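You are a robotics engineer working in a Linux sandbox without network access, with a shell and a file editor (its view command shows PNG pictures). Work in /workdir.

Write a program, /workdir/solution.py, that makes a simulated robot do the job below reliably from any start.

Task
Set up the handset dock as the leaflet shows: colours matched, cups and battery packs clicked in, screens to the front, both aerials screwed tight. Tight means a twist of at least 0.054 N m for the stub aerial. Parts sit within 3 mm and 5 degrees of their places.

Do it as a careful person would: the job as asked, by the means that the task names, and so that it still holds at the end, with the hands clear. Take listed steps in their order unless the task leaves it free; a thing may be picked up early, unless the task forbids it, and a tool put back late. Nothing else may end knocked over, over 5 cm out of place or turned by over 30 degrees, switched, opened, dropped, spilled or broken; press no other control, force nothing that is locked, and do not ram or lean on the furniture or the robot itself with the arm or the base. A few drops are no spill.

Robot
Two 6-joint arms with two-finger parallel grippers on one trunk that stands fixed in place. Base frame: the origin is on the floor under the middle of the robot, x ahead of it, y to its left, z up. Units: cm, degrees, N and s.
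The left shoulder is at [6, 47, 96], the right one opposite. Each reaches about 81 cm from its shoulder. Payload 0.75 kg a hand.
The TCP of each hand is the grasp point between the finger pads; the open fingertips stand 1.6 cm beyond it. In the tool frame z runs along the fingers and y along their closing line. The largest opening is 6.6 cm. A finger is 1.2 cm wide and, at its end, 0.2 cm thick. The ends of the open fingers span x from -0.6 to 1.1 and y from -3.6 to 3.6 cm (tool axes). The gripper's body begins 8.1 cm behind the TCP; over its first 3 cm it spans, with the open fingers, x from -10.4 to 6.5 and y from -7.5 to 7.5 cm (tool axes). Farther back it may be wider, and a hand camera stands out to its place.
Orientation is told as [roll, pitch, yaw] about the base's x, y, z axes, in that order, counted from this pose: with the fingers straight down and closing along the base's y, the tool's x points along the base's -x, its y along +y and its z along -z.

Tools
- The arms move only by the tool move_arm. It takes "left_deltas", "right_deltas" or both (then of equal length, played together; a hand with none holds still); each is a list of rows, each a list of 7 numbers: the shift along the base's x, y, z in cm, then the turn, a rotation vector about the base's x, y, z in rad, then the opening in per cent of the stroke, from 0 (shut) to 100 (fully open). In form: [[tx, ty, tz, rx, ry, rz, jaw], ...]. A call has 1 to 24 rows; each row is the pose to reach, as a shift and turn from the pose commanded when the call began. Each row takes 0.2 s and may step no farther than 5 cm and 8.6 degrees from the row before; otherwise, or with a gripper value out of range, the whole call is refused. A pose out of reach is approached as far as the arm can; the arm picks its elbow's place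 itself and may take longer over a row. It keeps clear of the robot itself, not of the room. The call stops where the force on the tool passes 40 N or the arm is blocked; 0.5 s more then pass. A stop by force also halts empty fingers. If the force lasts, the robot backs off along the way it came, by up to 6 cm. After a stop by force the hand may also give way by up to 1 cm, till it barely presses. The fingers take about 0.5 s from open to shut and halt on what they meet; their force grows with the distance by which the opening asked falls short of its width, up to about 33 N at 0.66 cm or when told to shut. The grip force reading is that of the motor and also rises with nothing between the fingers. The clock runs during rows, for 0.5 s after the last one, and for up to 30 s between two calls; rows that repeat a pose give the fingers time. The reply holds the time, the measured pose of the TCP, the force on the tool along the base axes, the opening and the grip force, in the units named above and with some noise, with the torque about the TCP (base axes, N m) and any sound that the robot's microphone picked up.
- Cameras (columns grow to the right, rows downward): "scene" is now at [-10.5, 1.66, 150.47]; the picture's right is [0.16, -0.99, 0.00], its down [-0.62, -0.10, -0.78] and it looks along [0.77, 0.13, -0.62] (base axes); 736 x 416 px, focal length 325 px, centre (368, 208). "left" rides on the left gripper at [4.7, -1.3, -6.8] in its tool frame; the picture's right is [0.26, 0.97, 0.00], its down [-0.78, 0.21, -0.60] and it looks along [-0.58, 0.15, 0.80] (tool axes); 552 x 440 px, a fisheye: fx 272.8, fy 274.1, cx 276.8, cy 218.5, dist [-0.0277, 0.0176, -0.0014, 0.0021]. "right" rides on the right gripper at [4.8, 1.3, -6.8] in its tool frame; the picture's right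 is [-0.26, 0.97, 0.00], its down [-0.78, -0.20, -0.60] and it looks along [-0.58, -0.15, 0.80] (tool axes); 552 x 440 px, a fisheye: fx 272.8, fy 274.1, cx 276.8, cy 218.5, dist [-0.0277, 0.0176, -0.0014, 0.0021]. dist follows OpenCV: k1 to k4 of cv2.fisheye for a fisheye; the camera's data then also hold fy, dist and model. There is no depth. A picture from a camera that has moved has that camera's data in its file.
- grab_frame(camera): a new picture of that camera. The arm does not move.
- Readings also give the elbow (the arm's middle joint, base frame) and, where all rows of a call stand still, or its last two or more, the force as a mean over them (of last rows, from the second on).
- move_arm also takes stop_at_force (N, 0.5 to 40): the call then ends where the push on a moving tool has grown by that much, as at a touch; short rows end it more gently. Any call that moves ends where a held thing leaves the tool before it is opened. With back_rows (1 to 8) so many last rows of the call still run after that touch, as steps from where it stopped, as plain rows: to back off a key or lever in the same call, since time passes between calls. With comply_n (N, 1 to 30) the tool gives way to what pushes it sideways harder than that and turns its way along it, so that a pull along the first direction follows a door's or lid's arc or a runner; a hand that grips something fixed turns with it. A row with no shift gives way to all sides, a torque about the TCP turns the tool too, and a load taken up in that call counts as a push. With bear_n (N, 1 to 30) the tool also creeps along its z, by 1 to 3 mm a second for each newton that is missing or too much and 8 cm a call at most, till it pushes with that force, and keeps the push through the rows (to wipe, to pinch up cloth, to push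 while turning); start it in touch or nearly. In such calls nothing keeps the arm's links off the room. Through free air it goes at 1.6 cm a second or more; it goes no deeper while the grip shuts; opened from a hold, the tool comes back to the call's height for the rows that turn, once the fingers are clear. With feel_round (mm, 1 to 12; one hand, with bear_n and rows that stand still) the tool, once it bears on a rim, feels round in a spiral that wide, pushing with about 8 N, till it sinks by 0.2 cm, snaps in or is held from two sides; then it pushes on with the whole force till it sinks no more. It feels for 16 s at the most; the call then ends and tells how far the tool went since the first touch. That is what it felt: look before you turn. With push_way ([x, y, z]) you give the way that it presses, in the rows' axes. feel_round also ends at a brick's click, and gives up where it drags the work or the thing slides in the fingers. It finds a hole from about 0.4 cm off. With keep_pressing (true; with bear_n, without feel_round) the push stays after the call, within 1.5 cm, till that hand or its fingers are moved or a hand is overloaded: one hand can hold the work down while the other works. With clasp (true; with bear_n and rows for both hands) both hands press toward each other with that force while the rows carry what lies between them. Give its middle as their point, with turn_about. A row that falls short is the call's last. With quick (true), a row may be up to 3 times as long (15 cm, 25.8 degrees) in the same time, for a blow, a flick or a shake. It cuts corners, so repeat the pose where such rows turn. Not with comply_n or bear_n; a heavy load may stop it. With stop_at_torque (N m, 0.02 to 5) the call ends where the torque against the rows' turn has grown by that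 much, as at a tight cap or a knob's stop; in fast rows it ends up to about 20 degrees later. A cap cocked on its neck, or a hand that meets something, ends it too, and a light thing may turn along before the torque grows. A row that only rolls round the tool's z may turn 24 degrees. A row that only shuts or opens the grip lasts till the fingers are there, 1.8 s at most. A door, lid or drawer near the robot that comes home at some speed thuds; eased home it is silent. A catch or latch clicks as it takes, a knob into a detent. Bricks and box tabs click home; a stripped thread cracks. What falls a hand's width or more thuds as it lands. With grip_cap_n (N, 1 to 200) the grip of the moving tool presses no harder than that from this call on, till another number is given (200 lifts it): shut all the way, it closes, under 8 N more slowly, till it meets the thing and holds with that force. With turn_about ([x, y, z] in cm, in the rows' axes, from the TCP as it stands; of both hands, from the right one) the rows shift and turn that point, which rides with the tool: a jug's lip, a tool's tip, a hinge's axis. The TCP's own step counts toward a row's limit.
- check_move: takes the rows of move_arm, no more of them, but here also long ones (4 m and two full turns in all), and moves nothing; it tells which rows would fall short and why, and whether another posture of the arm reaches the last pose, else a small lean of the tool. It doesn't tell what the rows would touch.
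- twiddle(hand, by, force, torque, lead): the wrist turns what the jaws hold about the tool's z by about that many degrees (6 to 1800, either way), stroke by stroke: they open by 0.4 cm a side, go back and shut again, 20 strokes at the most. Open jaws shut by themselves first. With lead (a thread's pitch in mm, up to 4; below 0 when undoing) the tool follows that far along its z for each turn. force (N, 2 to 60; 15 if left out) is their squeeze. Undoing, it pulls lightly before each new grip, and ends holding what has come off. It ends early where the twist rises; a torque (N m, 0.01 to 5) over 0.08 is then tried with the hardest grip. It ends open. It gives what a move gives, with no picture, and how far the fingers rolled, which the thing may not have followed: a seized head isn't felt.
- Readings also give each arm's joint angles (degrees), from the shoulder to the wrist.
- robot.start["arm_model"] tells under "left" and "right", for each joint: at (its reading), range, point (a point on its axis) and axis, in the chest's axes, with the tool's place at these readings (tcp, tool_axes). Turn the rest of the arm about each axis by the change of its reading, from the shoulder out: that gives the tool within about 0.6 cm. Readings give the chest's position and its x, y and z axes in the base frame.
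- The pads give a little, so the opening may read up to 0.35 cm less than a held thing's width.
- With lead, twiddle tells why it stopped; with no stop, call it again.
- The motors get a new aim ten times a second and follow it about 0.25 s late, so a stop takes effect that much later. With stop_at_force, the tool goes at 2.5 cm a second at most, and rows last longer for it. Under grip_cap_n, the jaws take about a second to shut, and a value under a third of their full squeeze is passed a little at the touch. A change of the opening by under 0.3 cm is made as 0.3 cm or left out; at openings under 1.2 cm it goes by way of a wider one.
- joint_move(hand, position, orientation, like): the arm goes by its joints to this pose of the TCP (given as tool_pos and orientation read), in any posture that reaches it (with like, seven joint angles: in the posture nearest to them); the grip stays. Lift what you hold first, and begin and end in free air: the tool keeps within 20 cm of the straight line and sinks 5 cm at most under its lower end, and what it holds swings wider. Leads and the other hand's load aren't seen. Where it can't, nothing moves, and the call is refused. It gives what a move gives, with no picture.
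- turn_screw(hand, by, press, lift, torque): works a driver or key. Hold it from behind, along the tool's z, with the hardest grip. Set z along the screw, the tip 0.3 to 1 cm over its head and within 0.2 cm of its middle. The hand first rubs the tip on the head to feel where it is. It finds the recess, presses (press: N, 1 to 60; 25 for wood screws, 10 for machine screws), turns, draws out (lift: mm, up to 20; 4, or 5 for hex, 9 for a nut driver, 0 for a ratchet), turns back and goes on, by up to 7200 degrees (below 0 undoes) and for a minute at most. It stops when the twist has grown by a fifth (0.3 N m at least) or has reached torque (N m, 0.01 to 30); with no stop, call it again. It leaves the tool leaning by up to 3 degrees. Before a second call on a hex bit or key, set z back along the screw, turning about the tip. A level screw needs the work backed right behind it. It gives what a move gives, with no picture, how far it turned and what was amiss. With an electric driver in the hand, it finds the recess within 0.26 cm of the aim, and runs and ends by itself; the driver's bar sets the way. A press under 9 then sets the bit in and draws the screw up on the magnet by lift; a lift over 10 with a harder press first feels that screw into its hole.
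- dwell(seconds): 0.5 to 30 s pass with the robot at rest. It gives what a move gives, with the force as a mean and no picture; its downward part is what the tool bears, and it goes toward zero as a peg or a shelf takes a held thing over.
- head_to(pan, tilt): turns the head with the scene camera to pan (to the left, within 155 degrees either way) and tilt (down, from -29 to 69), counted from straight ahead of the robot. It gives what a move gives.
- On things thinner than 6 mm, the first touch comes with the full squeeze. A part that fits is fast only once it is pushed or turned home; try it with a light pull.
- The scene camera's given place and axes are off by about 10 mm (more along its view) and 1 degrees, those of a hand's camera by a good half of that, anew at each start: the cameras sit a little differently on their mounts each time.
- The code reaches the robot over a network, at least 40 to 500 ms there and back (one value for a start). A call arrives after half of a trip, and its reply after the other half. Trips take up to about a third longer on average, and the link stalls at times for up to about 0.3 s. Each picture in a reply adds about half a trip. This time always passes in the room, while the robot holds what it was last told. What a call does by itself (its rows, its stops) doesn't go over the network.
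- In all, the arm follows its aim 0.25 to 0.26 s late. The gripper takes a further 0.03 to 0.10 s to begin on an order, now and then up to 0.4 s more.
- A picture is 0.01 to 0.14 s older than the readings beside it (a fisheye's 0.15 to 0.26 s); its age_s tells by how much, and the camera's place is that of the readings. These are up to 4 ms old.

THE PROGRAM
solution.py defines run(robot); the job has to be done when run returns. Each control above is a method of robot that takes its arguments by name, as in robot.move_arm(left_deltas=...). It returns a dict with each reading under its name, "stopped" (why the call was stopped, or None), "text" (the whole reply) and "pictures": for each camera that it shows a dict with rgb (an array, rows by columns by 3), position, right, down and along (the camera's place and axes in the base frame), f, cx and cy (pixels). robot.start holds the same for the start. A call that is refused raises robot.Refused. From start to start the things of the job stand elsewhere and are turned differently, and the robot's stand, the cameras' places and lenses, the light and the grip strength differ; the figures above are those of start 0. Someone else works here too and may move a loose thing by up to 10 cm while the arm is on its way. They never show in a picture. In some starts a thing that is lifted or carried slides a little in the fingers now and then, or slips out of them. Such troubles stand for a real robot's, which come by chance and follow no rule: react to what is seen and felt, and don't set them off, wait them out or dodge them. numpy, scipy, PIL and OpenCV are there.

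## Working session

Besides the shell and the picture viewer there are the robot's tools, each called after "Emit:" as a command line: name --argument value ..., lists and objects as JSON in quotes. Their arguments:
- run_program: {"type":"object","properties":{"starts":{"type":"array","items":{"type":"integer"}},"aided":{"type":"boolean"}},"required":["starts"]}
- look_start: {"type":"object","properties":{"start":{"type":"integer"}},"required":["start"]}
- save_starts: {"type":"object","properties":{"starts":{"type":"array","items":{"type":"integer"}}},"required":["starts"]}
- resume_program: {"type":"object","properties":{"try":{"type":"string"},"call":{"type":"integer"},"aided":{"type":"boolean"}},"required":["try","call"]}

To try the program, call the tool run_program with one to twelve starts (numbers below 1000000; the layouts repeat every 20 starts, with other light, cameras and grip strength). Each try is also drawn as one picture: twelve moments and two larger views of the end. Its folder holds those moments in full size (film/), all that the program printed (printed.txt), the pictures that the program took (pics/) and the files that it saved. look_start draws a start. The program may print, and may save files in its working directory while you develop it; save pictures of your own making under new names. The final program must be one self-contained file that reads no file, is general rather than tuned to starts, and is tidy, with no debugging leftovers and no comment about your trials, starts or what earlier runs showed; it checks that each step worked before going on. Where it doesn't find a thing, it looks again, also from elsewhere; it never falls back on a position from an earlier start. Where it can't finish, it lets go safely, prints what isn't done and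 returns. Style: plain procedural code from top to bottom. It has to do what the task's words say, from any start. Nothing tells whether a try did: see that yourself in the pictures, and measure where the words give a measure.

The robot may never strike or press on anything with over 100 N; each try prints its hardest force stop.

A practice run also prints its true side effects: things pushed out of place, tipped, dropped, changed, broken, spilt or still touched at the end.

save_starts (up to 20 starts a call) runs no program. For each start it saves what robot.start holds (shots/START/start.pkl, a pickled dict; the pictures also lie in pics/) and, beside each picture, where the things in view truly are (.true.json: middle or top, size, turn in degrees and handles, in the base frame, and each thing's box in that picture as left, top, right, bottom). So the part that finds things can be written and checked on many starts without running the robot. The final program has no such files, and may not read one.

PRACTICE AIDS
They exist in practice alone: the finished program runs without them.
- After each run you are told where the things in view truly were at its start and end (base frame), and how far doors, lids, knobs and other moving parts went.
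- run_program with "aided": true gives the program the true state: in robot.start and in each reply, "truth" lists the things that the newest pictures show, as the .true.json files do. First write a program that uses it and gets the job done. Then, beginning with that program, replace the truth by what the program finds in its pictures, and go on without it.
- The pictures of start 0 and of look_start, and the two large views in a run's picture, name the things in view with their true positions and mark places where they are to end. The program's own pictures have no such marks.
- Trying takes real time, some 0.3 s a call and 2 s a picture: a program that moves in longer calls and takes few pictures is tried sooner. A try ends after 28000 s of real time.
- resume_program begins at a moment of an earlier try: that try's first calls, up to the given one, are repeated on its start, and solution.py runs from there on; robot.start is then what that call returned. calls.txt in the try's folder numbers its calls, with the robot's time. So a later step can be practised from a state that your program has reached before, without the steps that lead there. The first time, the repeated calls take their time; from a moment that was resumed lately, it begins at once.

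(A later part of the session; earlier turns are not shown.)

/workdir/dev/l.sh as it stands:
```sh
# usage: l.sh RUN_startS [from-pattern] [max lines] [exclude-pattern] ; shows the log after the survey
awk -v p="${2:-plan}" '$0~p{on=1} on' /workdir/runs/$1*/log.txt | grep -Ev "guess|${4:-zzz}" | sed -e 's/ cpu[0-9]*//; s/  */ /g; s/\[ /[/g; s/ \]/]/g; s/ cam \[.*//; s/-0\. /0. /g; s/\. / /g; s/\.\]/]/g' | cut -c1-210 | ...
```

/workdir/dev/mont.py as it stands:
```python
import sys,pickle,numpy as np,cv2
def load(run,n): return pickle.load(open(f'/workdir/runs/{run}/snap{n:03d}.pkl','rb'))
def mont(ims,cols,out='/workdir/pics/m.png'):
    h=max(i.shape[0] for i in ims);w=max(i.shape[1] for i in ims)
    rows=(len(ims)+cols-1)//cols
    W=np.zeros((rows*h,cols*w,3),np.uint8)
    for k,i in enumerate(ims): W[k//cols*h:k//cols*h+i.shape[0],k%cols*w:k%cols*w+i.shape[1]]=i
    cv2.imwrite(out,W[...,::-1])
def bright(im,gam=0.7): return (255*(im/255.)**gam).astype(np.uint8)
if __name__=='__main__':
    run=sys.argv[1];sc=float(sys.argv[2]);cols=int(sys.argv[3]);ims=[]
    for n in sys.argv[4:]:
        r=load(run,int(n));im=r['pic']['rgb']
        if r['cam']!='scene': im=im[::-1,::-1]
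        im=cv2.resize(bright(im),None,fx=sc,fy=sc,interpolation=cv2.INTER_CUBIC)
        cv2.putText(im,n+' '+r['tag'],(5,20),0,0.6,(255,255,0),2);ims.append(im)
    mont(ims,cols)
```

```bash
cd /workdir; for s in 10 0; do grep "plan\|ATTEMPT\|CLICK\|LOST\|snap\|left the\|NOPICK\|FORGET\|FOUND\|ASIDE\|PINCH\|pinch\|END\|LEFT\|stopped" runs/017_start$s/log.txt | sed -e 's/ cpu[0-9]*//; s/  */ /g; s/\[ /[/g; s/ \]/]/g; s/-0\. /0. /g; s/\. / /g; s/\.\]/]/g; s/ to \[.*dir/ dir/' | cut -c1-130 | tail -n +12; echo; done
```

```text
[159 291s] plan blue cup left total 0.19 pick 0.0 place 0.0 dir [0 0 -1] [0 0 -1] [-38 40 79 3 59 -133]
[174 318s] ATTEMPT blue cup left 0 [-1 1]
[194 338s] !! move_arm None ['heard: snap']
[194 338s] CLICK
[199 343s] plan yellow cup right total 2.11 pick 0.77 place 1.12 dir [-0.01 0.26 -0.97] [0 0.26 -0.97] [42 51 58 16 62 126]
[212 366s] ATTEMPT yellow cup right 0 [-1 -1]
[234 389s] !! move_arm None ['heard: snap']
[234 389s] CLICK
[239 394s] plan pack 1 left total 0.22 pick 0.01 place 0.0 dir [0 0 -1] [0 0 -1] [-4 30 99 3 49 -7]
[255 417s] ATTEMPT pack 1 left 0 [1 -1]
[271 432s] END [-0.09 0 0.51] [0.1 0.3 -0.4] F [-5 3 6] gap 4.08
[276 437s] LEFT [-0.02 0.01 0.48] [0.2 0.7 -0.3] F [-1 0 -5] gap 6.59
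[276 437s] plan green handset left total 2.99 pick 0.04 place 0.11 dir [-0.5 0.01 -0.87] [-0.43 -0.75 -0.5] [6 31 117 -42 79 148]
[301 468s] plan green handset left total 0.46 pick 0.08 place 0.07 dir [0.13 0.22 -0.97] [0.26 0 -0.97] [-50 42 65 15 62 -60]
[320 496s] ATTEMPT green handset left 0
[342 515s] END [0.21 0.07 0.06] [0.2 -0.7 -0.2] F [6 -6 3] gap 5.13
[347 521s] LEFT [0.03 0.04 -0.02] [-0.3 -0.3 -0.3] F [0 0 -5] gap 6.59
[347 521s] plan pack 2 left total 0.2 pick 0.0 place 0.0 dir [0 0 -1] [0 0 -1] [-15 31 96 3 51 -22]
[361 541s] ATTEMPT pack 2 left 0 [1 -1]
[376 555s] END [-0.09 0 0.45] [-0.2 -0.1 -0.2] F [-10 3 11] gap 4.08
[381 560s] LEFT [-0.05 0.01 0.41] [0.4 0.4 -0.1] F [-1 0 -5] gap 6.59
[381 560s] plan blue handset left total 2.61 pick 0.04 place 0.09 dir [-0.5 -0.02 -0.86] [-0.43 -0.75 -0.5] [4 46 83 -42 91 134]
[407 592s] plan blue handset left total 0.5 pick 0.06 place 0.25 dir [0.35 0.61 -0.71] [0.71 0 -0.71] [-51 24 110 71 33 -110]
[422 619s] ASIDE blue handset 5.13
[434 634s] plan blue handset left total 0.5 pick 0.06 place 0.25 dir [0.61 0.35 -0.71] [0.71 0 -0.71] [-51 24 110 71 33 -110]
[441 642s] FORGET blue handset
[441 642s] NOPICK blue handset 6.59
[443 645s] FORGET blue handset
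[447 654s] FOUND blue handset 0.79 [-0.08 30.02 6.51] [0 0 1]
[447 654s] plan blue handset left total 0.5 pick 0.08 place 0.23 dir [0 0 -1] [0 0 -1] [-38 34 74 3 70 -43]
[463 674s] ATTEMPT blue handset left 0
[475 684s] END [0.07 0.02 0.03] [0.4 -0.2 0.4] F [2 -2 8] gap 5.13
[480 690s] LEFT [1.64 -0.71 0.22] [-3.9 -8.2 0.4] F [1 1 -4] gap 6.59
[480 690s] plan pack 3 left total 0.53 pick 0.01 place 0.33 dir [-0.26 -0.02 -0.97] [-0.26 0 -0.97] [-23 45 72 -3 75 153]
[494 717s] ATTEMPT pack 3 left 0 [1 -1]
[513 735s] END [-0.29 0.04 0.77] [-0.7 1.8 0.4] F [-10 6 10] gap 4.08
[518 740s] LEFT [-0.41 0.09 0.19] [1.5 9.1 0.1] F [0 0 -4] gap 6.59
[518 740s] plan yellow handset left total 2.77 pick 0.11 place 0.12 dir [-0.5 0 -0.87] [-0.43 -0.75 -0.5] [4 49 83 -42 90 136]
[546 780s] plan yellow handset left total 0.76 pick 0.06 place 0.31 dir [0.35 0.61 -0.71] [0.71 0 -0.71] [-64 53 55 50 57 90]
[561 805s] ATTEMPT yellow handset left 0
[581 821s] END [-0.06 -0.03 0.07] [-1.2 -0.1 0.4] F [0 6 1] gap 5.13
[586 827s] LEFT [0.02 -0.04 0.13] [-0.6 -0.8 -0] F [0 1 -5] gap 6.59
[586 827s] pinch green handset left 0.01 [0 -0.17 -0.98] [0.55 0 7.21] [-43 44 59 -5 68 -136]
[598 853s] PINCH 10 4.05 8.9 0 [-0.01 0.04 0.21 0 -0.01 -0]
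[599 854s] !! move_arm None ['heard: snap']
[599 854s] PINCH 200 3.43 33.1 1 [-0.11 0.04 0.2 0 0 -0]
[604 858s] pinch blue handset left 0.0 [0 0 -1] [0.55 0 7.21] [-38 36 74 3 68 47]
[614 879s] PINCH 10 4.02 8.6 0 [-0.07 -0.07 0.04 0 0.01 -0]
[615 880s] !! move_arm None ['heard: snap']
[615 880s] PINCH 200 3.43 33.7 1 [-0.2 -0.09 0.02 0 0.01 -0]
[620 885s] pinch yellow handset right 0.01 [0 0.34 -0.94] [0.55 0 7.21] [40 45 59 21 63 124]
[630 906s] PINCH 10 4.13 7.5 0 [-0.08 0.07 -0.03 0 0.01 -0]
[631 907s] !! move_arm None ['heard: snap']
[631 907s] PINCH 200 3.43 33.0 1 [-0.08 0.07 -0.02 0 0.01 0]

[187 298s] NOCLICK
[194 305s] plan blue cup right total 2.32 pick 0.36 place 0.01 dir [-0.02 0.26 -0.97] [0 0.26 -0.97] [43 47 72 15 51 125]
[221 344s] plan blue cup left total 0.32 pick 0.03 place 0.09 dir [0 -0.5 -0.87] [0 -0.5 -0.87] [-26 53 59 -33 55 -102]
[239 373s] ATTEMPT blue cup left 0 [-1 1]
[265 401s] NOCLICK
[267 404s] ATTEMPT blue cup left 1 [1 -1]
[289 427s] NOCLICK
[291 430s] ATTEMPT blue cup left 2 [-1 -1]
[312 452s] NOCLICK
[314 455s] ATTEMPT blue cup left 3 [1 1]
[335 478s] NOCLICK
[342 486s] plan yellow cup right total 2.49 pick 0.4 place 0.04 dir [0 0 -1] [0 0 -1] [47 55 55 1 70 137]
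[363 518s] plan yellow cup right total 0.39 pick 0.07 place 0.2 dir [0 0.71 -0.71] [0 0.71 -0.71] [26 57 57 52 54 -92]
[376 539s] ATTEMPT yellow cup right 0 [-1 -1]
[393 558s] !! move_arm None ['heard: snap']
[393 558s] CLICK
[398 563s] plan pack 1 left total 0.21 pick 0.0 place 0.0 dir [0 0 -1] [0 0 -1] [-7 47 66 -1 64 -7]
[412 584s] ATTEMPT pack 1 left 0 [1 -1]
[427 598s] END [-0.06 -0.01 0.42] [-0.5 -0.1 0.3] F [-8 3 10] gap 4.09
[432 604s] LEFT [-0.07 -0.12 0.63] [-0.5 -2.4 0.4] F [1 1 -5] gap 6.59
[432 604s] plan green handset left total 3.37 pick 0.11 place 0.61 dir [-0.26 0.01 -0.96] [0 -0.97 -0.26] [6 44 112 -78 76 154]
[458 636s] plan green handset left total 0.82 pick 0.15 place 0.36 dir [0 0.87 -0.5] [0.87 0 -0.5] [-55 54 61 70 46 -99]
[474 668s] ATTEMPT green handset left 0
[480 675s] ATTEMPT green handset left 1
[495 688s] ATTEMPT green handset left 2
[516 706s] END [-0.02 -0.09 0.21] [-0.7 0.3 0.9] F [-2 2 7] gap 5.14
[521 710s] LEFT [0.03 -0.05 0.25] [-0.3 -0.1 0.8] F [0 0 -5] gap 6.6
[521 710s] plan pack 2 left total 0.21 pick 0.0 place 0.0 dir [0 0 -1] [0 0 -1] [-16 51 59 -1 68 -20]
[538 733s] ATTEMPT pack 2 left 0 [1 -1]
[553 746s] END [-0.03 -0.01 0.4] [-0.1 -1.3 -0.2] F [-9 4 9] gap 4.09
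[558 751s] LEFT [0.01 -0.07 0.67] [1.2 -2.6 0.1] F [0 1 -4] gap 6.59
[558 751s] plan blue handset left total 3.05 pick 0.2 place 0.26 dir [0 0 -1] [-0.5 -0.87 -0] [-12 58 80 -77 99 138]
[585 784s] plan blue handset left total 0.43 pick 0.06 place 0.23 dir [0.35 0.61 -0.71] [0.71 0.01 -0.71] [-45 38 82 54 36 -84]
[600 812s] ATTEMPT blue handset left 0
[614 823s] END [0.1 0.1 0.14] [-0.3 -0.3 1.5] F [0 1 8] gap 5.14
[619 828s] LEFT [0.11 0.18 0.13] [-0.1 -0.6 0.8] F [-1 1 -4] gap 6.6
[619 828s] plan pack 3 left total 1.82 pick 0.01 place 1.62 dir [0.26 0.02 -0.97] [0.25 0 -0.97] [-27 47 67 8 50 -33]
[633 850s] ATTEMPT pack 3 left 0 [1 -1]
[648 864s] END [-0.03 -0.02 0.43] [0.4 -1.1 -0.2] F [-4 4 8] gap 4.09
[653 869s] LEFT [0.01 0 0.41] [1.2 0.2 -0.5] F [1 0 -6] gap 6.59
[653 869s] plan yellow handset left total 4.5 pick 0.3 place 0.14 dir [0.25 0.01 -0.97] [0.13 0.22 -0.97] [-19 47 73 17 56 -89]
[669 890s] !! move_arm stopped in row 5 (left hand): the held thing left the tool; the commanded pose is now the measured one ['st
[669 890s] ASIDE yellow handset 0.0
[669 890s] FORGET yellow handset
[670 892s] FORGET yellow handset
[675 898s] FOUND yellow handset 0.63 [4.57 22.15 1.33] [1 0 -0]
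[675 898s] plan yellow handset left total 4.59 pick 0.41 place 0.08 dir [0.26 -0.01 -0.97] [0 0.26 -0.97] [-21 49 69 15 66 -118]
[701 932s] plan yellow handset left total 2.62 pick 0.06 place 0.06 dir [0 -0.71 -0.71] [0 -0.71 -0.71] [-34 35 96 -65 38 -77]
[728 975s] plan yellow handset right total 0.48 pick 0.06 place 0.23 dir [0 0.71 -0.71] [0.71 0 -0.71] [48 45 70 -49 43 78]
[738 992s] FORGET yellow handset
[738 992s] NOPICK yellow handset 6.6
[740 996s] FORGET yellow handset
[747 1013s] FOUND yellow handset 0.75 [-12.32 5.79 6.51] [0 0 1]
[747 1013s] plan yellow handset right total 0.48 pick 0.06 place 0.23 dir [0 0.71 -0.71] [0.71 0 -0.71] [48 45 70 -49 43 78]
[756 1030s] FORGET yellow handset
[756 1030s] NOPICK yellow handset 6.6
[758 1033s] FORGET yellow handset
[765 1052s] FOUND yellow handset 0.6 [-12.28 5.8 6.51] [0 0 1]
[765 1052s] plan yellow handset right total 0.48 pick 0.06 place 0.23 dir [0.02 0.71 -0.71] [0.71 0 -0.71] [48 45 70 -49 43 78]
[773 1062s] FORGET yellow handset
[773 1062s] NOPICK yellow handset 6.6
[775 1065s] FORGET yellow handset
[782 1083s] FOUND yellow handset 0.66 [-12.25 5.77 6.5] [0 0 1]
[782 1083s] plan yellow handset right total 0.48 pick 0.06 place 0.23 dir [-0.01 0.71 -0.71] [0.71 0 -0.71] [48 45 70 -49 43 78]
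[790 1093s] FORGET yellow handset
[790 1093s] NOPICK yellow handset 6.6
[792 1096s] FORGET yellow handset
[799 1113s] FOUND yellow handset 0.72 [-12.28 5.81 6.5] [0 0 1]
[799 1113s] plan yellow handset right total 0.48 pick 0.06 place 0.23 dir [-0.02 0.71 -0.71] [0.71 0 -0.71] [48 45 70 -49 43 78]
[806 1122s] FORGET yellow handset
[806 1122s] NOPICK yellow handset 6.6
[808 1125s] FORGET yellow handset
[815 1143s] FOUND yellow handset 0.61 [-12.28 5.8 6.51] [0 0 1]
[815 1143s] plan yellow handset right total 0.48 pick 0.06 place 0.23 dir [-0.01 0.71 -0.71] [0.71 0 -0.71] [48 45 70 -49 43 78]
[822 1152s] FORGET yellow handset
[822 1152s] NOPICK yellow handset 6.6
[824 1156s] FORGET yellow handset
[831 1175s] FOUND yellow handset 0.71 [-12.27 5.72 6.51] [0 0 1]
[831 1175s] plan yellow handset right total 0.48 pick 0.06 place 0.23 dir [0 0.71 -0.71] [0.71 0 -0.71] [48 45 70 -49 43 78]
[840 1191s] FORGET yellow handset
[840 1191s] NOPICK yellow handset 6.6
[842 1194s] FORGET yellow handset
[849 1215s] FOUND yellow handset 0.7 [-12.35 5.82 6.51] [0 0 1]
[849 1215s] plan yellow handset right total 0.48 pick 0.06 place 0.23 dir [0 0.71 -0.71] [0.71 0 -0.71] [48 45 70 -49 43 78]
[859 1232s] FORGET yellow handset
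[859 1232s] NOPICK yellow handset 6.6
[861 1236s] FORGET yellow handset
[868 1254s] FOUND yellow handset 0.65 [-12.27 5.78 6.51] [0 0 1]
[868 1254s] plan yellow handset right total 0.48 pick 0.06 place 0.23 dir [-0.01 0.71 -0.71] [0.71 0 -0.71] [48 45 70 -49 43 78]
[875 1262s] FORGET yellow handset
[875 1262s] NOPICK yellow handset 6.6
[877 1266s] pinch green handset right 0.75 [0.09 0.86 -0.5] [0.55 0 7.21] [32 61 46 66 48 -91]
[887 1283s] PINCH 10 4.03 9.0 0 [-0.05 -0.13 -0.07 -0.01 0 -0.01]
[888 1284s] !! move_arm None ['heard: snap']
[888 1284s] PINCH 200 3.48 33.2 1 [-0.21 0.01 -0.1 0 0.01 -0]
[893 1288s] pinch blue handset left 0.03 [0 -0.57 -0.82] [0.55 0 7.21] [-24 48 59 -36 60 -101]
[903 1311s] PINCH 10 3.96 9.9 0 [-0.01 0.12 -0.15 0 0.01 0]
[904 1312s] !! move_arm None ['heard: snap']
[904 1312s] PINCH 200 3.42 33.0 1 [-0.06 0.09 -0.16 0 0.01 0]
```

```bash
cd /workdir; sh dev/l.sh 017_start0 "ATTEMPT green cup" 62 "TRUTH" | cut -c1-140 | grep -v "push 1 0.35\|push 1 0 0.23 3 0.7\|push 1 0 0.23 3 1.5"; grep -n "fit .*\[\(738\|756\|422\|441\|480\)\]" runs/017_start*/log.txt | sed -e 's/ cpu[0-9]*//; s/  */ /g; s/\[ /[/g; s/ cam.*//' | cut -c1-130 | cut -d/ -f2,3
```

```text
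[102 203s] ATTEMPT green cup left 0 [-1 1]
[106 207s] fit 102 [106] | green cup 0.93 52 [0.03 0.01 0.01] [-0.8 -0.1 0]
[106 207s] fit 103 [106] | dock 0.81 234 [0.02 0 -0] [0 0 0.1]
[107 208s] hover [0.47 -0.43 1.06] [-3.2 -4.6 0.1] F [-12 8 2] gap 3.71
[113 214s] push 1 0 0.23 3 2.6 [0.02 0.03 0.07] [-1.6 -5.7 -1] F [-2 -2 5] gap 3.71
[114 215s] push 0.5 0 0.18 3.5 1.9500000000000002 [-0.01 0.05 0.04] [0 -3.4 -0.9] F [-8 2 4] gap 3.71
[115 216s] push 0 0 0.18 3.5 1.9500000000000002 [-0.03 0.07 0.12] [1.2 -1 -1] F [-10 3 6] gap 3.71
[116 217s] push 0 0 0.00 4 0 [0.08 -0.04 0.06] [0.6 -0.9 -0.8] F [8 -6 8] gap 3.71
[117 218s] press 7 [0.03 0.01 0.02] [1.6 -1.6 -1.2] F [0 -2 11] gap 3.71
[118 220s] press 11 [0.06 0.04 -0.06] [2.8 -2.7 -1.7] F [6 -7 14] gap 3.71
[119 221s] press 15 [0.07 0.09 -0.09] [3.5 -3 -1.7] F [-2 -5 18] gap 3.71
[120 222s] press 19 [0.05 0.11 -0.12] [5.1 -4.3 -2.3] F [-1 -7 22] gap 3.72
[121 224s] press 23 [0.07 0.14 -0.14] [6.2 -5.1 -2.7] F [2 -10 26] gap 3.73
[122 225s] press 27 [0.08 0.16 -0.16] [7 -5.8 -3.2] F [2 -11 29] gap 3.74
[123 227s] !! move_arm stopped in row 6 (left hand): the force on the tool passed its limit at 44 N (the readings are from after the stop); 
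[123 227s] press 31 [-0.01 0.18 0.12] [8.7 -7.2 -4.4] F [13 -20 33] gap 3.78
[123 227s] NOCLICK
[125 230s] ATTEMPT green cup left 1 [1 -1]
[130 234s] fit 104 [130] | green cup 0.62 60 [-0.04 0.09 -0.12] [-1.7 1.4 0.8]
[130 234s] fit 105 [130] | green cup 0.25 84 [0.01 -0.1 -0.03] [-0.5 -0.2 0.5]
[130 234s] fit 106 [130] | green cup 0.38 75 [0 -0.08 0.11] [-0.5 -1.3 0.3]
[130 234s] fit 107 [130] | green cup 0.27 75 [0.02 -0.01 0.32] [-0.5 1.2 0]
[130 234s] fit 108 [130] | green cup 0.33 80 [0.01 0.06 0.22] [-2 0.4 -0.1]
[130 234s] fit 109 [130] | dock 0.97 157 [0 -0.05 0] [0 0 -0.2]
[131 236s] hover [-0.21 0.36 0.96] [2.3 4.5 0.2] F [-14 9 1] gap 3.76
[137 242s] push 1 0 0.23 3 2.6 [-0.1 0.05 -0.32] [3.8 4.1 -0.3] F [-8 4 -2] gap 3.72
[138 243s] push 0.5 0 0.18 3.5 1.9500000000000002 [-0.15 0 -0.26] [2.3 1.8 -0.7] F [13 -8 0] gap 3.72
[139 244s] push 0 0 0.18 3.5 1.9500000000000002 [-0.13 0.02 -0.18] [1 -0.5 -0.3] F [10 -7 1] gap 3.72
[140 245s] push 0 0 0.00 4 0 [-0.19 0.12 -0.3] [1.1 -0.5 -0.5] F [-6 2 7] gap 3.72
[141 246s] press 7 [-0.13 0.15 -0.31] [1.3 -0.8 -0.7] F [7 -7 9] gap 3.72
[142 247s] press 11 [-0.1 0.17 -0.32] [2.2 -1.7 -1.1] F [10 -10 12] gap 3.72
[143 248s] press 15 [-0.08 0.23 -0.34] [3.2 -2.5 -1.5] F [6 -10 15] gap 3.72
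[144 250s] press 19 [-0.06 0.25 -0.34] [4 -3.4 -1.8] F [10 -14 19] gap 3.73
[145 251s] press 23 [0 0.32 -0.37] [5.8 -5 -2.7] F [5 -12 23] gap 3.74
[146 252s] !! move_arm stopped in row 4 (left hand): the force on the tool passed its limit at 40 N (the readings are from after the stop); 
[146 252s] press 27 [-0.1 0.35 -0.08] [6.4 -6 -3.7] F [12 -18 26] gap 3.76
[146 252s] NOCLICK
[148 255s] ATTEMPT green cup left 2 [-1 -1]
[151 257s] fit 110 [151] | green cup 0.76 59 [-0.01 -0.1 0.14] [-2.3 -0.1 -0.2]
[151 257s] fit 111 [151] | dock 0.97 237 [-0.12 0.11 -0] [0 0 -0]
[154 260s] hover [0.31 0.25 0.83] [2.6 -4.5 -0.4] F [8 -5 -3] gap 3.76
[160 266s] push 1 0 0.23 3 2.6 [-2.52 -2.09 0.35] [2.6 -4 -2.9] F [0 -1 2] gap 3.74
[161 268s] push 0.5 0 0.18 3.5 1.9500000000000002 [-3.22 -2.5 0.45] [1.4 -1.3 -3.4] F [-14 8 6] gap 3.71
[162 270s] push 0 0 0.18 3.5 1.9500000000000002 [-3.04 -2.5 0.64] [-0.4 1 -3] F [-14 7 8] gap 3.71
[163 272s] push 0 0 0.00 4 0 [-2.6 -2.18 0.48] [0.6 -0.1 -3] F [-14 4 9] gap 3.71
[165 274s] ATTEMPT green cup left 3 [1 1]
[168 277s] fit 112 [168] | green cup 0.90 55 [0.04 0.12 0.16] [-0.6 -0.6 -0.1]
017_start0/log.txt:810:[738 992s] fit 251 [738] | yellow handset 0.93 552 [-0.06 -0.03 -0.01] [-0.1 0. 0.9]
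017_start0/log.txt:828:[756 1030s] fit 258 [756] | yellow handset 0.94 546 [-0.04 -0.07 -0.01] [-0.1 0. 1. ]
017_start10/log.txt:564:[422 619s] fit 206 [422] | blue handset 0.84 479 [0.01 0.01 0.11] [-0.1 0. 0.3]
017_start10/log.txt:574:[441 642s] fit 209 [441] | blue handset 0.92 556 [-0.01 -0.06 0. ] [-0.1 -0.1 -0.3]
017_start10/log.txt:656:[480 690s] fit 243 [480] | blue handset 0.59 252 [-0.14 0.02 0.02] [-0.4 0.1 0.6]
017_start10/log.txt:658:[480 690s] fit 244 [480] | blue handset 0.85 124 [-0.1 -0.14 -0.09] [1.3 0.2 -3.4]
017_start10/log.txt:660:[480 690s] fit 245 [480] | blue handset 0.78 114 [-0. 0.13 -0.33] [-1.3 0.4 0.7]
017_start10/log.txt:662:[480 690s] fit 246 [480] | blue handset 0.84 131 [-0.22 -0.28 0.08] [2. 0. 1.]
017_start10/log.txt:664:[480 690s] fit 247 [480] | blue handset 0.50 136 [-0.11 -0.16 -0.2 ] [1. 0.5 -1. ]
```

```bash
cd /workdir; for r in 016_start0 017_start0 017_start10 014_start0; do echo $r; sh dev/l.sh $r "ATTEMPT green cup" 400 "TRUTH" | grep "ATTEMPT.*cup\|push 0 0 0.00\|press\|snap" | cut -c1-100 | awk '/ATTEMPT/{n=0; a=$NF; skip=($0~/left [123]|right [123]/)} !skip' | head -24; done
```

```text
016_start0
[103 194s] ATTEMPT green cup left 0 [-1 1]
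[117 208s] push 0 0 0.00 4 0 [0.06 0 0.12] [0.5 -1.1 -0.6] F [0 -1 9] gap 3.68
[119 209s] press 7 [0.07 0.03 0.1] [0.7 -1.2 -0.6] F [5 -5 11] gap 3.68
[120 210s] press 11 [0.07 0.06 0.09] [1.9 -2.2 -1] F [5 -6 14] gap 3.68
[121 212s] !! move_arm None ['heard: snap']
[121 212s] press 15 [0.1 0.12 -0.05] [3 -2.5 -1.1] F [0 -6 18] gap 3.71
[165 279s] ATTEMPT blue cup left 0 [-1 1]
[179 292s] push 0 0 0.00 4 0 [-0.02 0.11 0.16] [0.3 -0.1 -0.3] F [-11 4 8] gap 3.68
[181 294s] press 7 [0.05 0.09 0.11] [0.8 -0.6 -0.5] F [3 -2 13] gap 3.68
[182 295s] press 11 [0.05 0.12 0.07] [1.5 -1.2 -0.9] F [1 -3 15] gap 3.68
[183 296s] press 15 [0.07 0.14 0.04] [1.9 -1.5 -1.2] F [3 -5 19] gap 3.68
[184 297s] !! move_arm None ['heard: snap']
[184 297s] press 19 [0.12 0.22 -0.1] [2.6 -2 -1.5] F [3 -6 21] gap 3.7
[226 360s] ATTEMPT yellow cup right 0 [-1 -1]
[240 374s] push 0 0 0.00 4 0 [0.14 -0.01 0.25] [-0.8 -0.8 0.7] F [-5 0 9] gap 3.68
[242 375s] press 7 [0.11 0 0.22] [-1 -1 1] F [-2 2 13] gap 3.68
[243 376s] press 11 [0.14 -0.03 0.19] [-2.2 -2 1.6] F [1 5 16] gap 3.7
[244 377s] !! move_arm None ['heard: snap']
[244 377s] press 15 [0.16 -0.1 0.04] [-3.3 -2.7 2] F [0 6 19] gap 3.72
017_start0
[102 203s] ATTEMPT green cup left 0 [-1 1]
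[116 217s] push 0 0 0.00 4 0 [0.08 -0.04 0.06] [0.6 -0.9 -0.8] F [8 -6 8] gap 3.71
[117 218s] press 7 [0.03 0.01 0.02] [1.6 -1.6 -1.2] F [0 -2 11] gap 3.71
[118 220s] press 11 [0.06 0.04 -0.06] [2.8 -2.7 -1.7] F [6 -7 14] gap 3.71
[119 221s] press 15 [0.07 0.09 -0.09] [3.5 -3 -1.7] F [-2 -5 18] gap 3.71
[120 222s] press 19 [0.05 0.11 -0.12] [5.1 -4.3 -2.3] F [-1 -7 22] gap 3.72
[121 224s] press 23 [0.07 0.14 -0.14] [6.2 -5.1 -2.7] F [2 -10 26] gap 3.73
[122 225s] press 27 [0.08 0.16 -0.16] [7 -5.8 -3.2] F [2 -11 29] gap 3.74
[123 227s] press 31 [-0.01 0.18 0.12] [8.7 -7.2 -4.4] F [13 -20 33] gap 3.78
[239 373s] ATTEMPT blue cup left 0 [-1 1]
[258 392s] push 0 0 0.00 4 0 [0.12 0.19 0.23] [1.1 -0.8 -0.6] F [-9 4 6] gap 3.71
[259 393s] press 7 [0.09 0.18 0.16] [1.4 -1 -1] F [-4 0 11] gap 3.71
[260 394s] press 11 [0.09 0.19 0.09] [2 -1.5 -1.2] F [-1 -3 14] gap 3.71
[261 395s] press 15 [0.1 0.21 0.07] [2.6 -1.9 -1.5] F [-2 -3 18] gap 3.71
[262 396s] press 19 [0.16 0.25 0.02] [3.5 -2.7 -2.2] F [8 -9 21] gap 3.72
[263 398s] press 23 [0.17 0.28 0.01] [4.5 -3.1 -2.3] F [0 -6 26] gap 3.71
[264 399s] press 27 [0.16 0.31 0] [5.4 -3.4 -2.4] F [-1 -6 29] gap 3.72
[265 401s] press 31 [0.14 0.32 -0.02] [6 -3.8 -2.6] F [-1 -8 33] gap 3.72
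[376 539s] ATTEMPT yellow cup right 0 [-1 -1]
[390 554s] push 0 0 0.00 4 0 [0.13 -0.03 0.24] [-0.7 -0.9 1.1] F [-6 -2 8] gap 3.68
[391 555s] press 7 [0.1 0 0.18] [-0.8 -1.2 1.1] F [3 2 13] gap 3.68
[392 556s] press 11 [0.1 -0.03 0.16] [-1.8 -1.9 1.7] F [-3 1 17] gap 3.7
[393 558s] !! move_arm None ['heard: snap']
[393 558s] press 15 [0.11 -0.07 0.06] [-2.5 -2.3 1.9] F [7 9 19] gap 3.73
017_start10
[101 199s] ATTEMPT green cup left 0 [-1 1]
[117 214s] push 0 0 0.00 4 0 [-0.02 0.02 0.18] [0.6 0 -0.2] F [-4 3 8] gap 3.67
[118 216s] press 7 [-0.03 -0.01 0.13] [0.5 0 -0.2] F [-2 0 11] gap 3.67
[119 217s] !! move_arm None ['heard: snap']
[119 217s] press 11 [-0.06 0.05 -0.03] [0.7 -0.3 -0.4] F [0 -1 13] gap 3.67
[174 318s] ATTEMPT blue cup left 0 [-1 1]
[191 334s] push 0 0 0.00 4 0 [0.01 0 0.15] [-0.1 0 0.1] F [3 -2 6] gap 3.67
[192 336s] press 7 [-0.04 0.04 0.15] [0.1 0.2 0.1] F [-4 3 9] gap 3.67
[193 337s] press 11 [0 0.01 0.13] [0 0.2 0.1] F [1 -1 13] gap 3.67
[194 338s] !! move_arm None ['heard: snap']
[194 338s] press 15 [-0.03 0.05 -0] [0.1 0.3 0.1] F [-4 2 16] gap 3.67
[212 366s] ATTEMPT yellow cup right 0 [-1 -1]
[229 383s] push 0 0 0.00 4 0 [0.01 -0.29 -0.14] [-0.7 -0.1 -0] F [1 1 7] gap 3.67
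[230 384s] press 7 [0.01 -0.34 -0.2] [-0.9 -0.3 0.1] F [-2 -2 9] gap 3.67
[231 385s] press 11 [0.02 -0.35 -0.2] [-1.1 -0.2 0.2] F [-4 -2 13] gap 3.67
[232 386s] press 15 [0.05 -0.37 -0.23] [-1.5 -0.6 0.5] F [-1 1 17] gap 3.67
[233 388s] press 19 [0.07 -0.38 -0.24] [-1.6 -0.8 0.6] F [4 8 19] gap 3.67
[234 389s] !! move_arm None ['heard: snap']
[234 389s] press 23 [0.09 -0.34 -0.35] [-1.9 -1.2 0.9] F [-1 3 19] gap 3.7
[599 854s] !! move_arm None ['heard: snap']
[615 880s] !! move_arm None ['heard: snap']
[631 907s] !! move_arm None ['heard: snap']
014_start0
[126 228s] ATTEMPT green cup left 0 [-1 1]
[140 242s] push 0 0 0.00 4 0 [0.14 0.05 0.17] [0.5 -0.6 -0.6] F [-10 5 9] gap 3.68
[142 243s] press 7 [0.19 0.03 0.11] [0.5 -0.7 -0.4] F [-3 1 13] gap 3.68
[143 245s] !! move_arm None ['heard: snap']
[143 245s] press 11 [0.2 0.12 -0.07] [1.8 -1.8 -0.9] F [0 -3 13] gap 3.71
[245 427s] ATTEMPT blue cup left 0 [-1 1]
[261 443s] push 0 0 0.00 4 0 [0.12 0.19 0.27] [0.9 -0.9 -0.6] F [-1 0 7] gap 3.68
[263 444s] press 7 [0.1 0.2 0.22] [1 -0.9 -0.7] F [-4 1 11] gap 3.68
[264 446s] press 11 [0.09 0.17 0.15] [1.8 -1.4 -1.1] F [3 -4 15] gap 3.68
[265 447s] press 15 [0.11 0.22 0.13] [2.6 -2 -1.5] F [4 -6 17] gap 3.68
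[266 448s] !! move_arm None ['heard: snap']
[266 448s] press 19 [0.15 0.27 0.02] [3.3 -2.5 -1.7] F [-1 -4 20] gap 3.7
[312 508s] ATTEMPT yellow cup right 0 [-1 -1]
[331 526s] push 0 0 0.00 4 0 [0.05 -0.05 0.25] [-0.8 -0.8 0.6] F [-8 -3 7] gap 3.68
[333 528s] press 7 [0.01 -0.05 0.15] [-1.1 -1.1 0.7] F [1 2 10] gap 3.68
[334 529s] press 11 [0.04 -0.08 0.14] [-2.2 -2.1 1.2] F [6 6 14] gap 3.7
[335 530s] press 15 [0.05 -0.12 0.13] [-3 -2.7 1.5] F [3 7 18] gap 3.7
[336 531s] !! move_arm None ['heard: snap']
[336 531s] press 19 [0.07 -0.18 0.02] [-3.6 -2.9 1.7] F [5 9 21] gap 3.74
```

```bash
cd /workdir; python3 dev/off.py 017_start0 1.3 2 0 106 194 239 738
```

```text
(no output)
```

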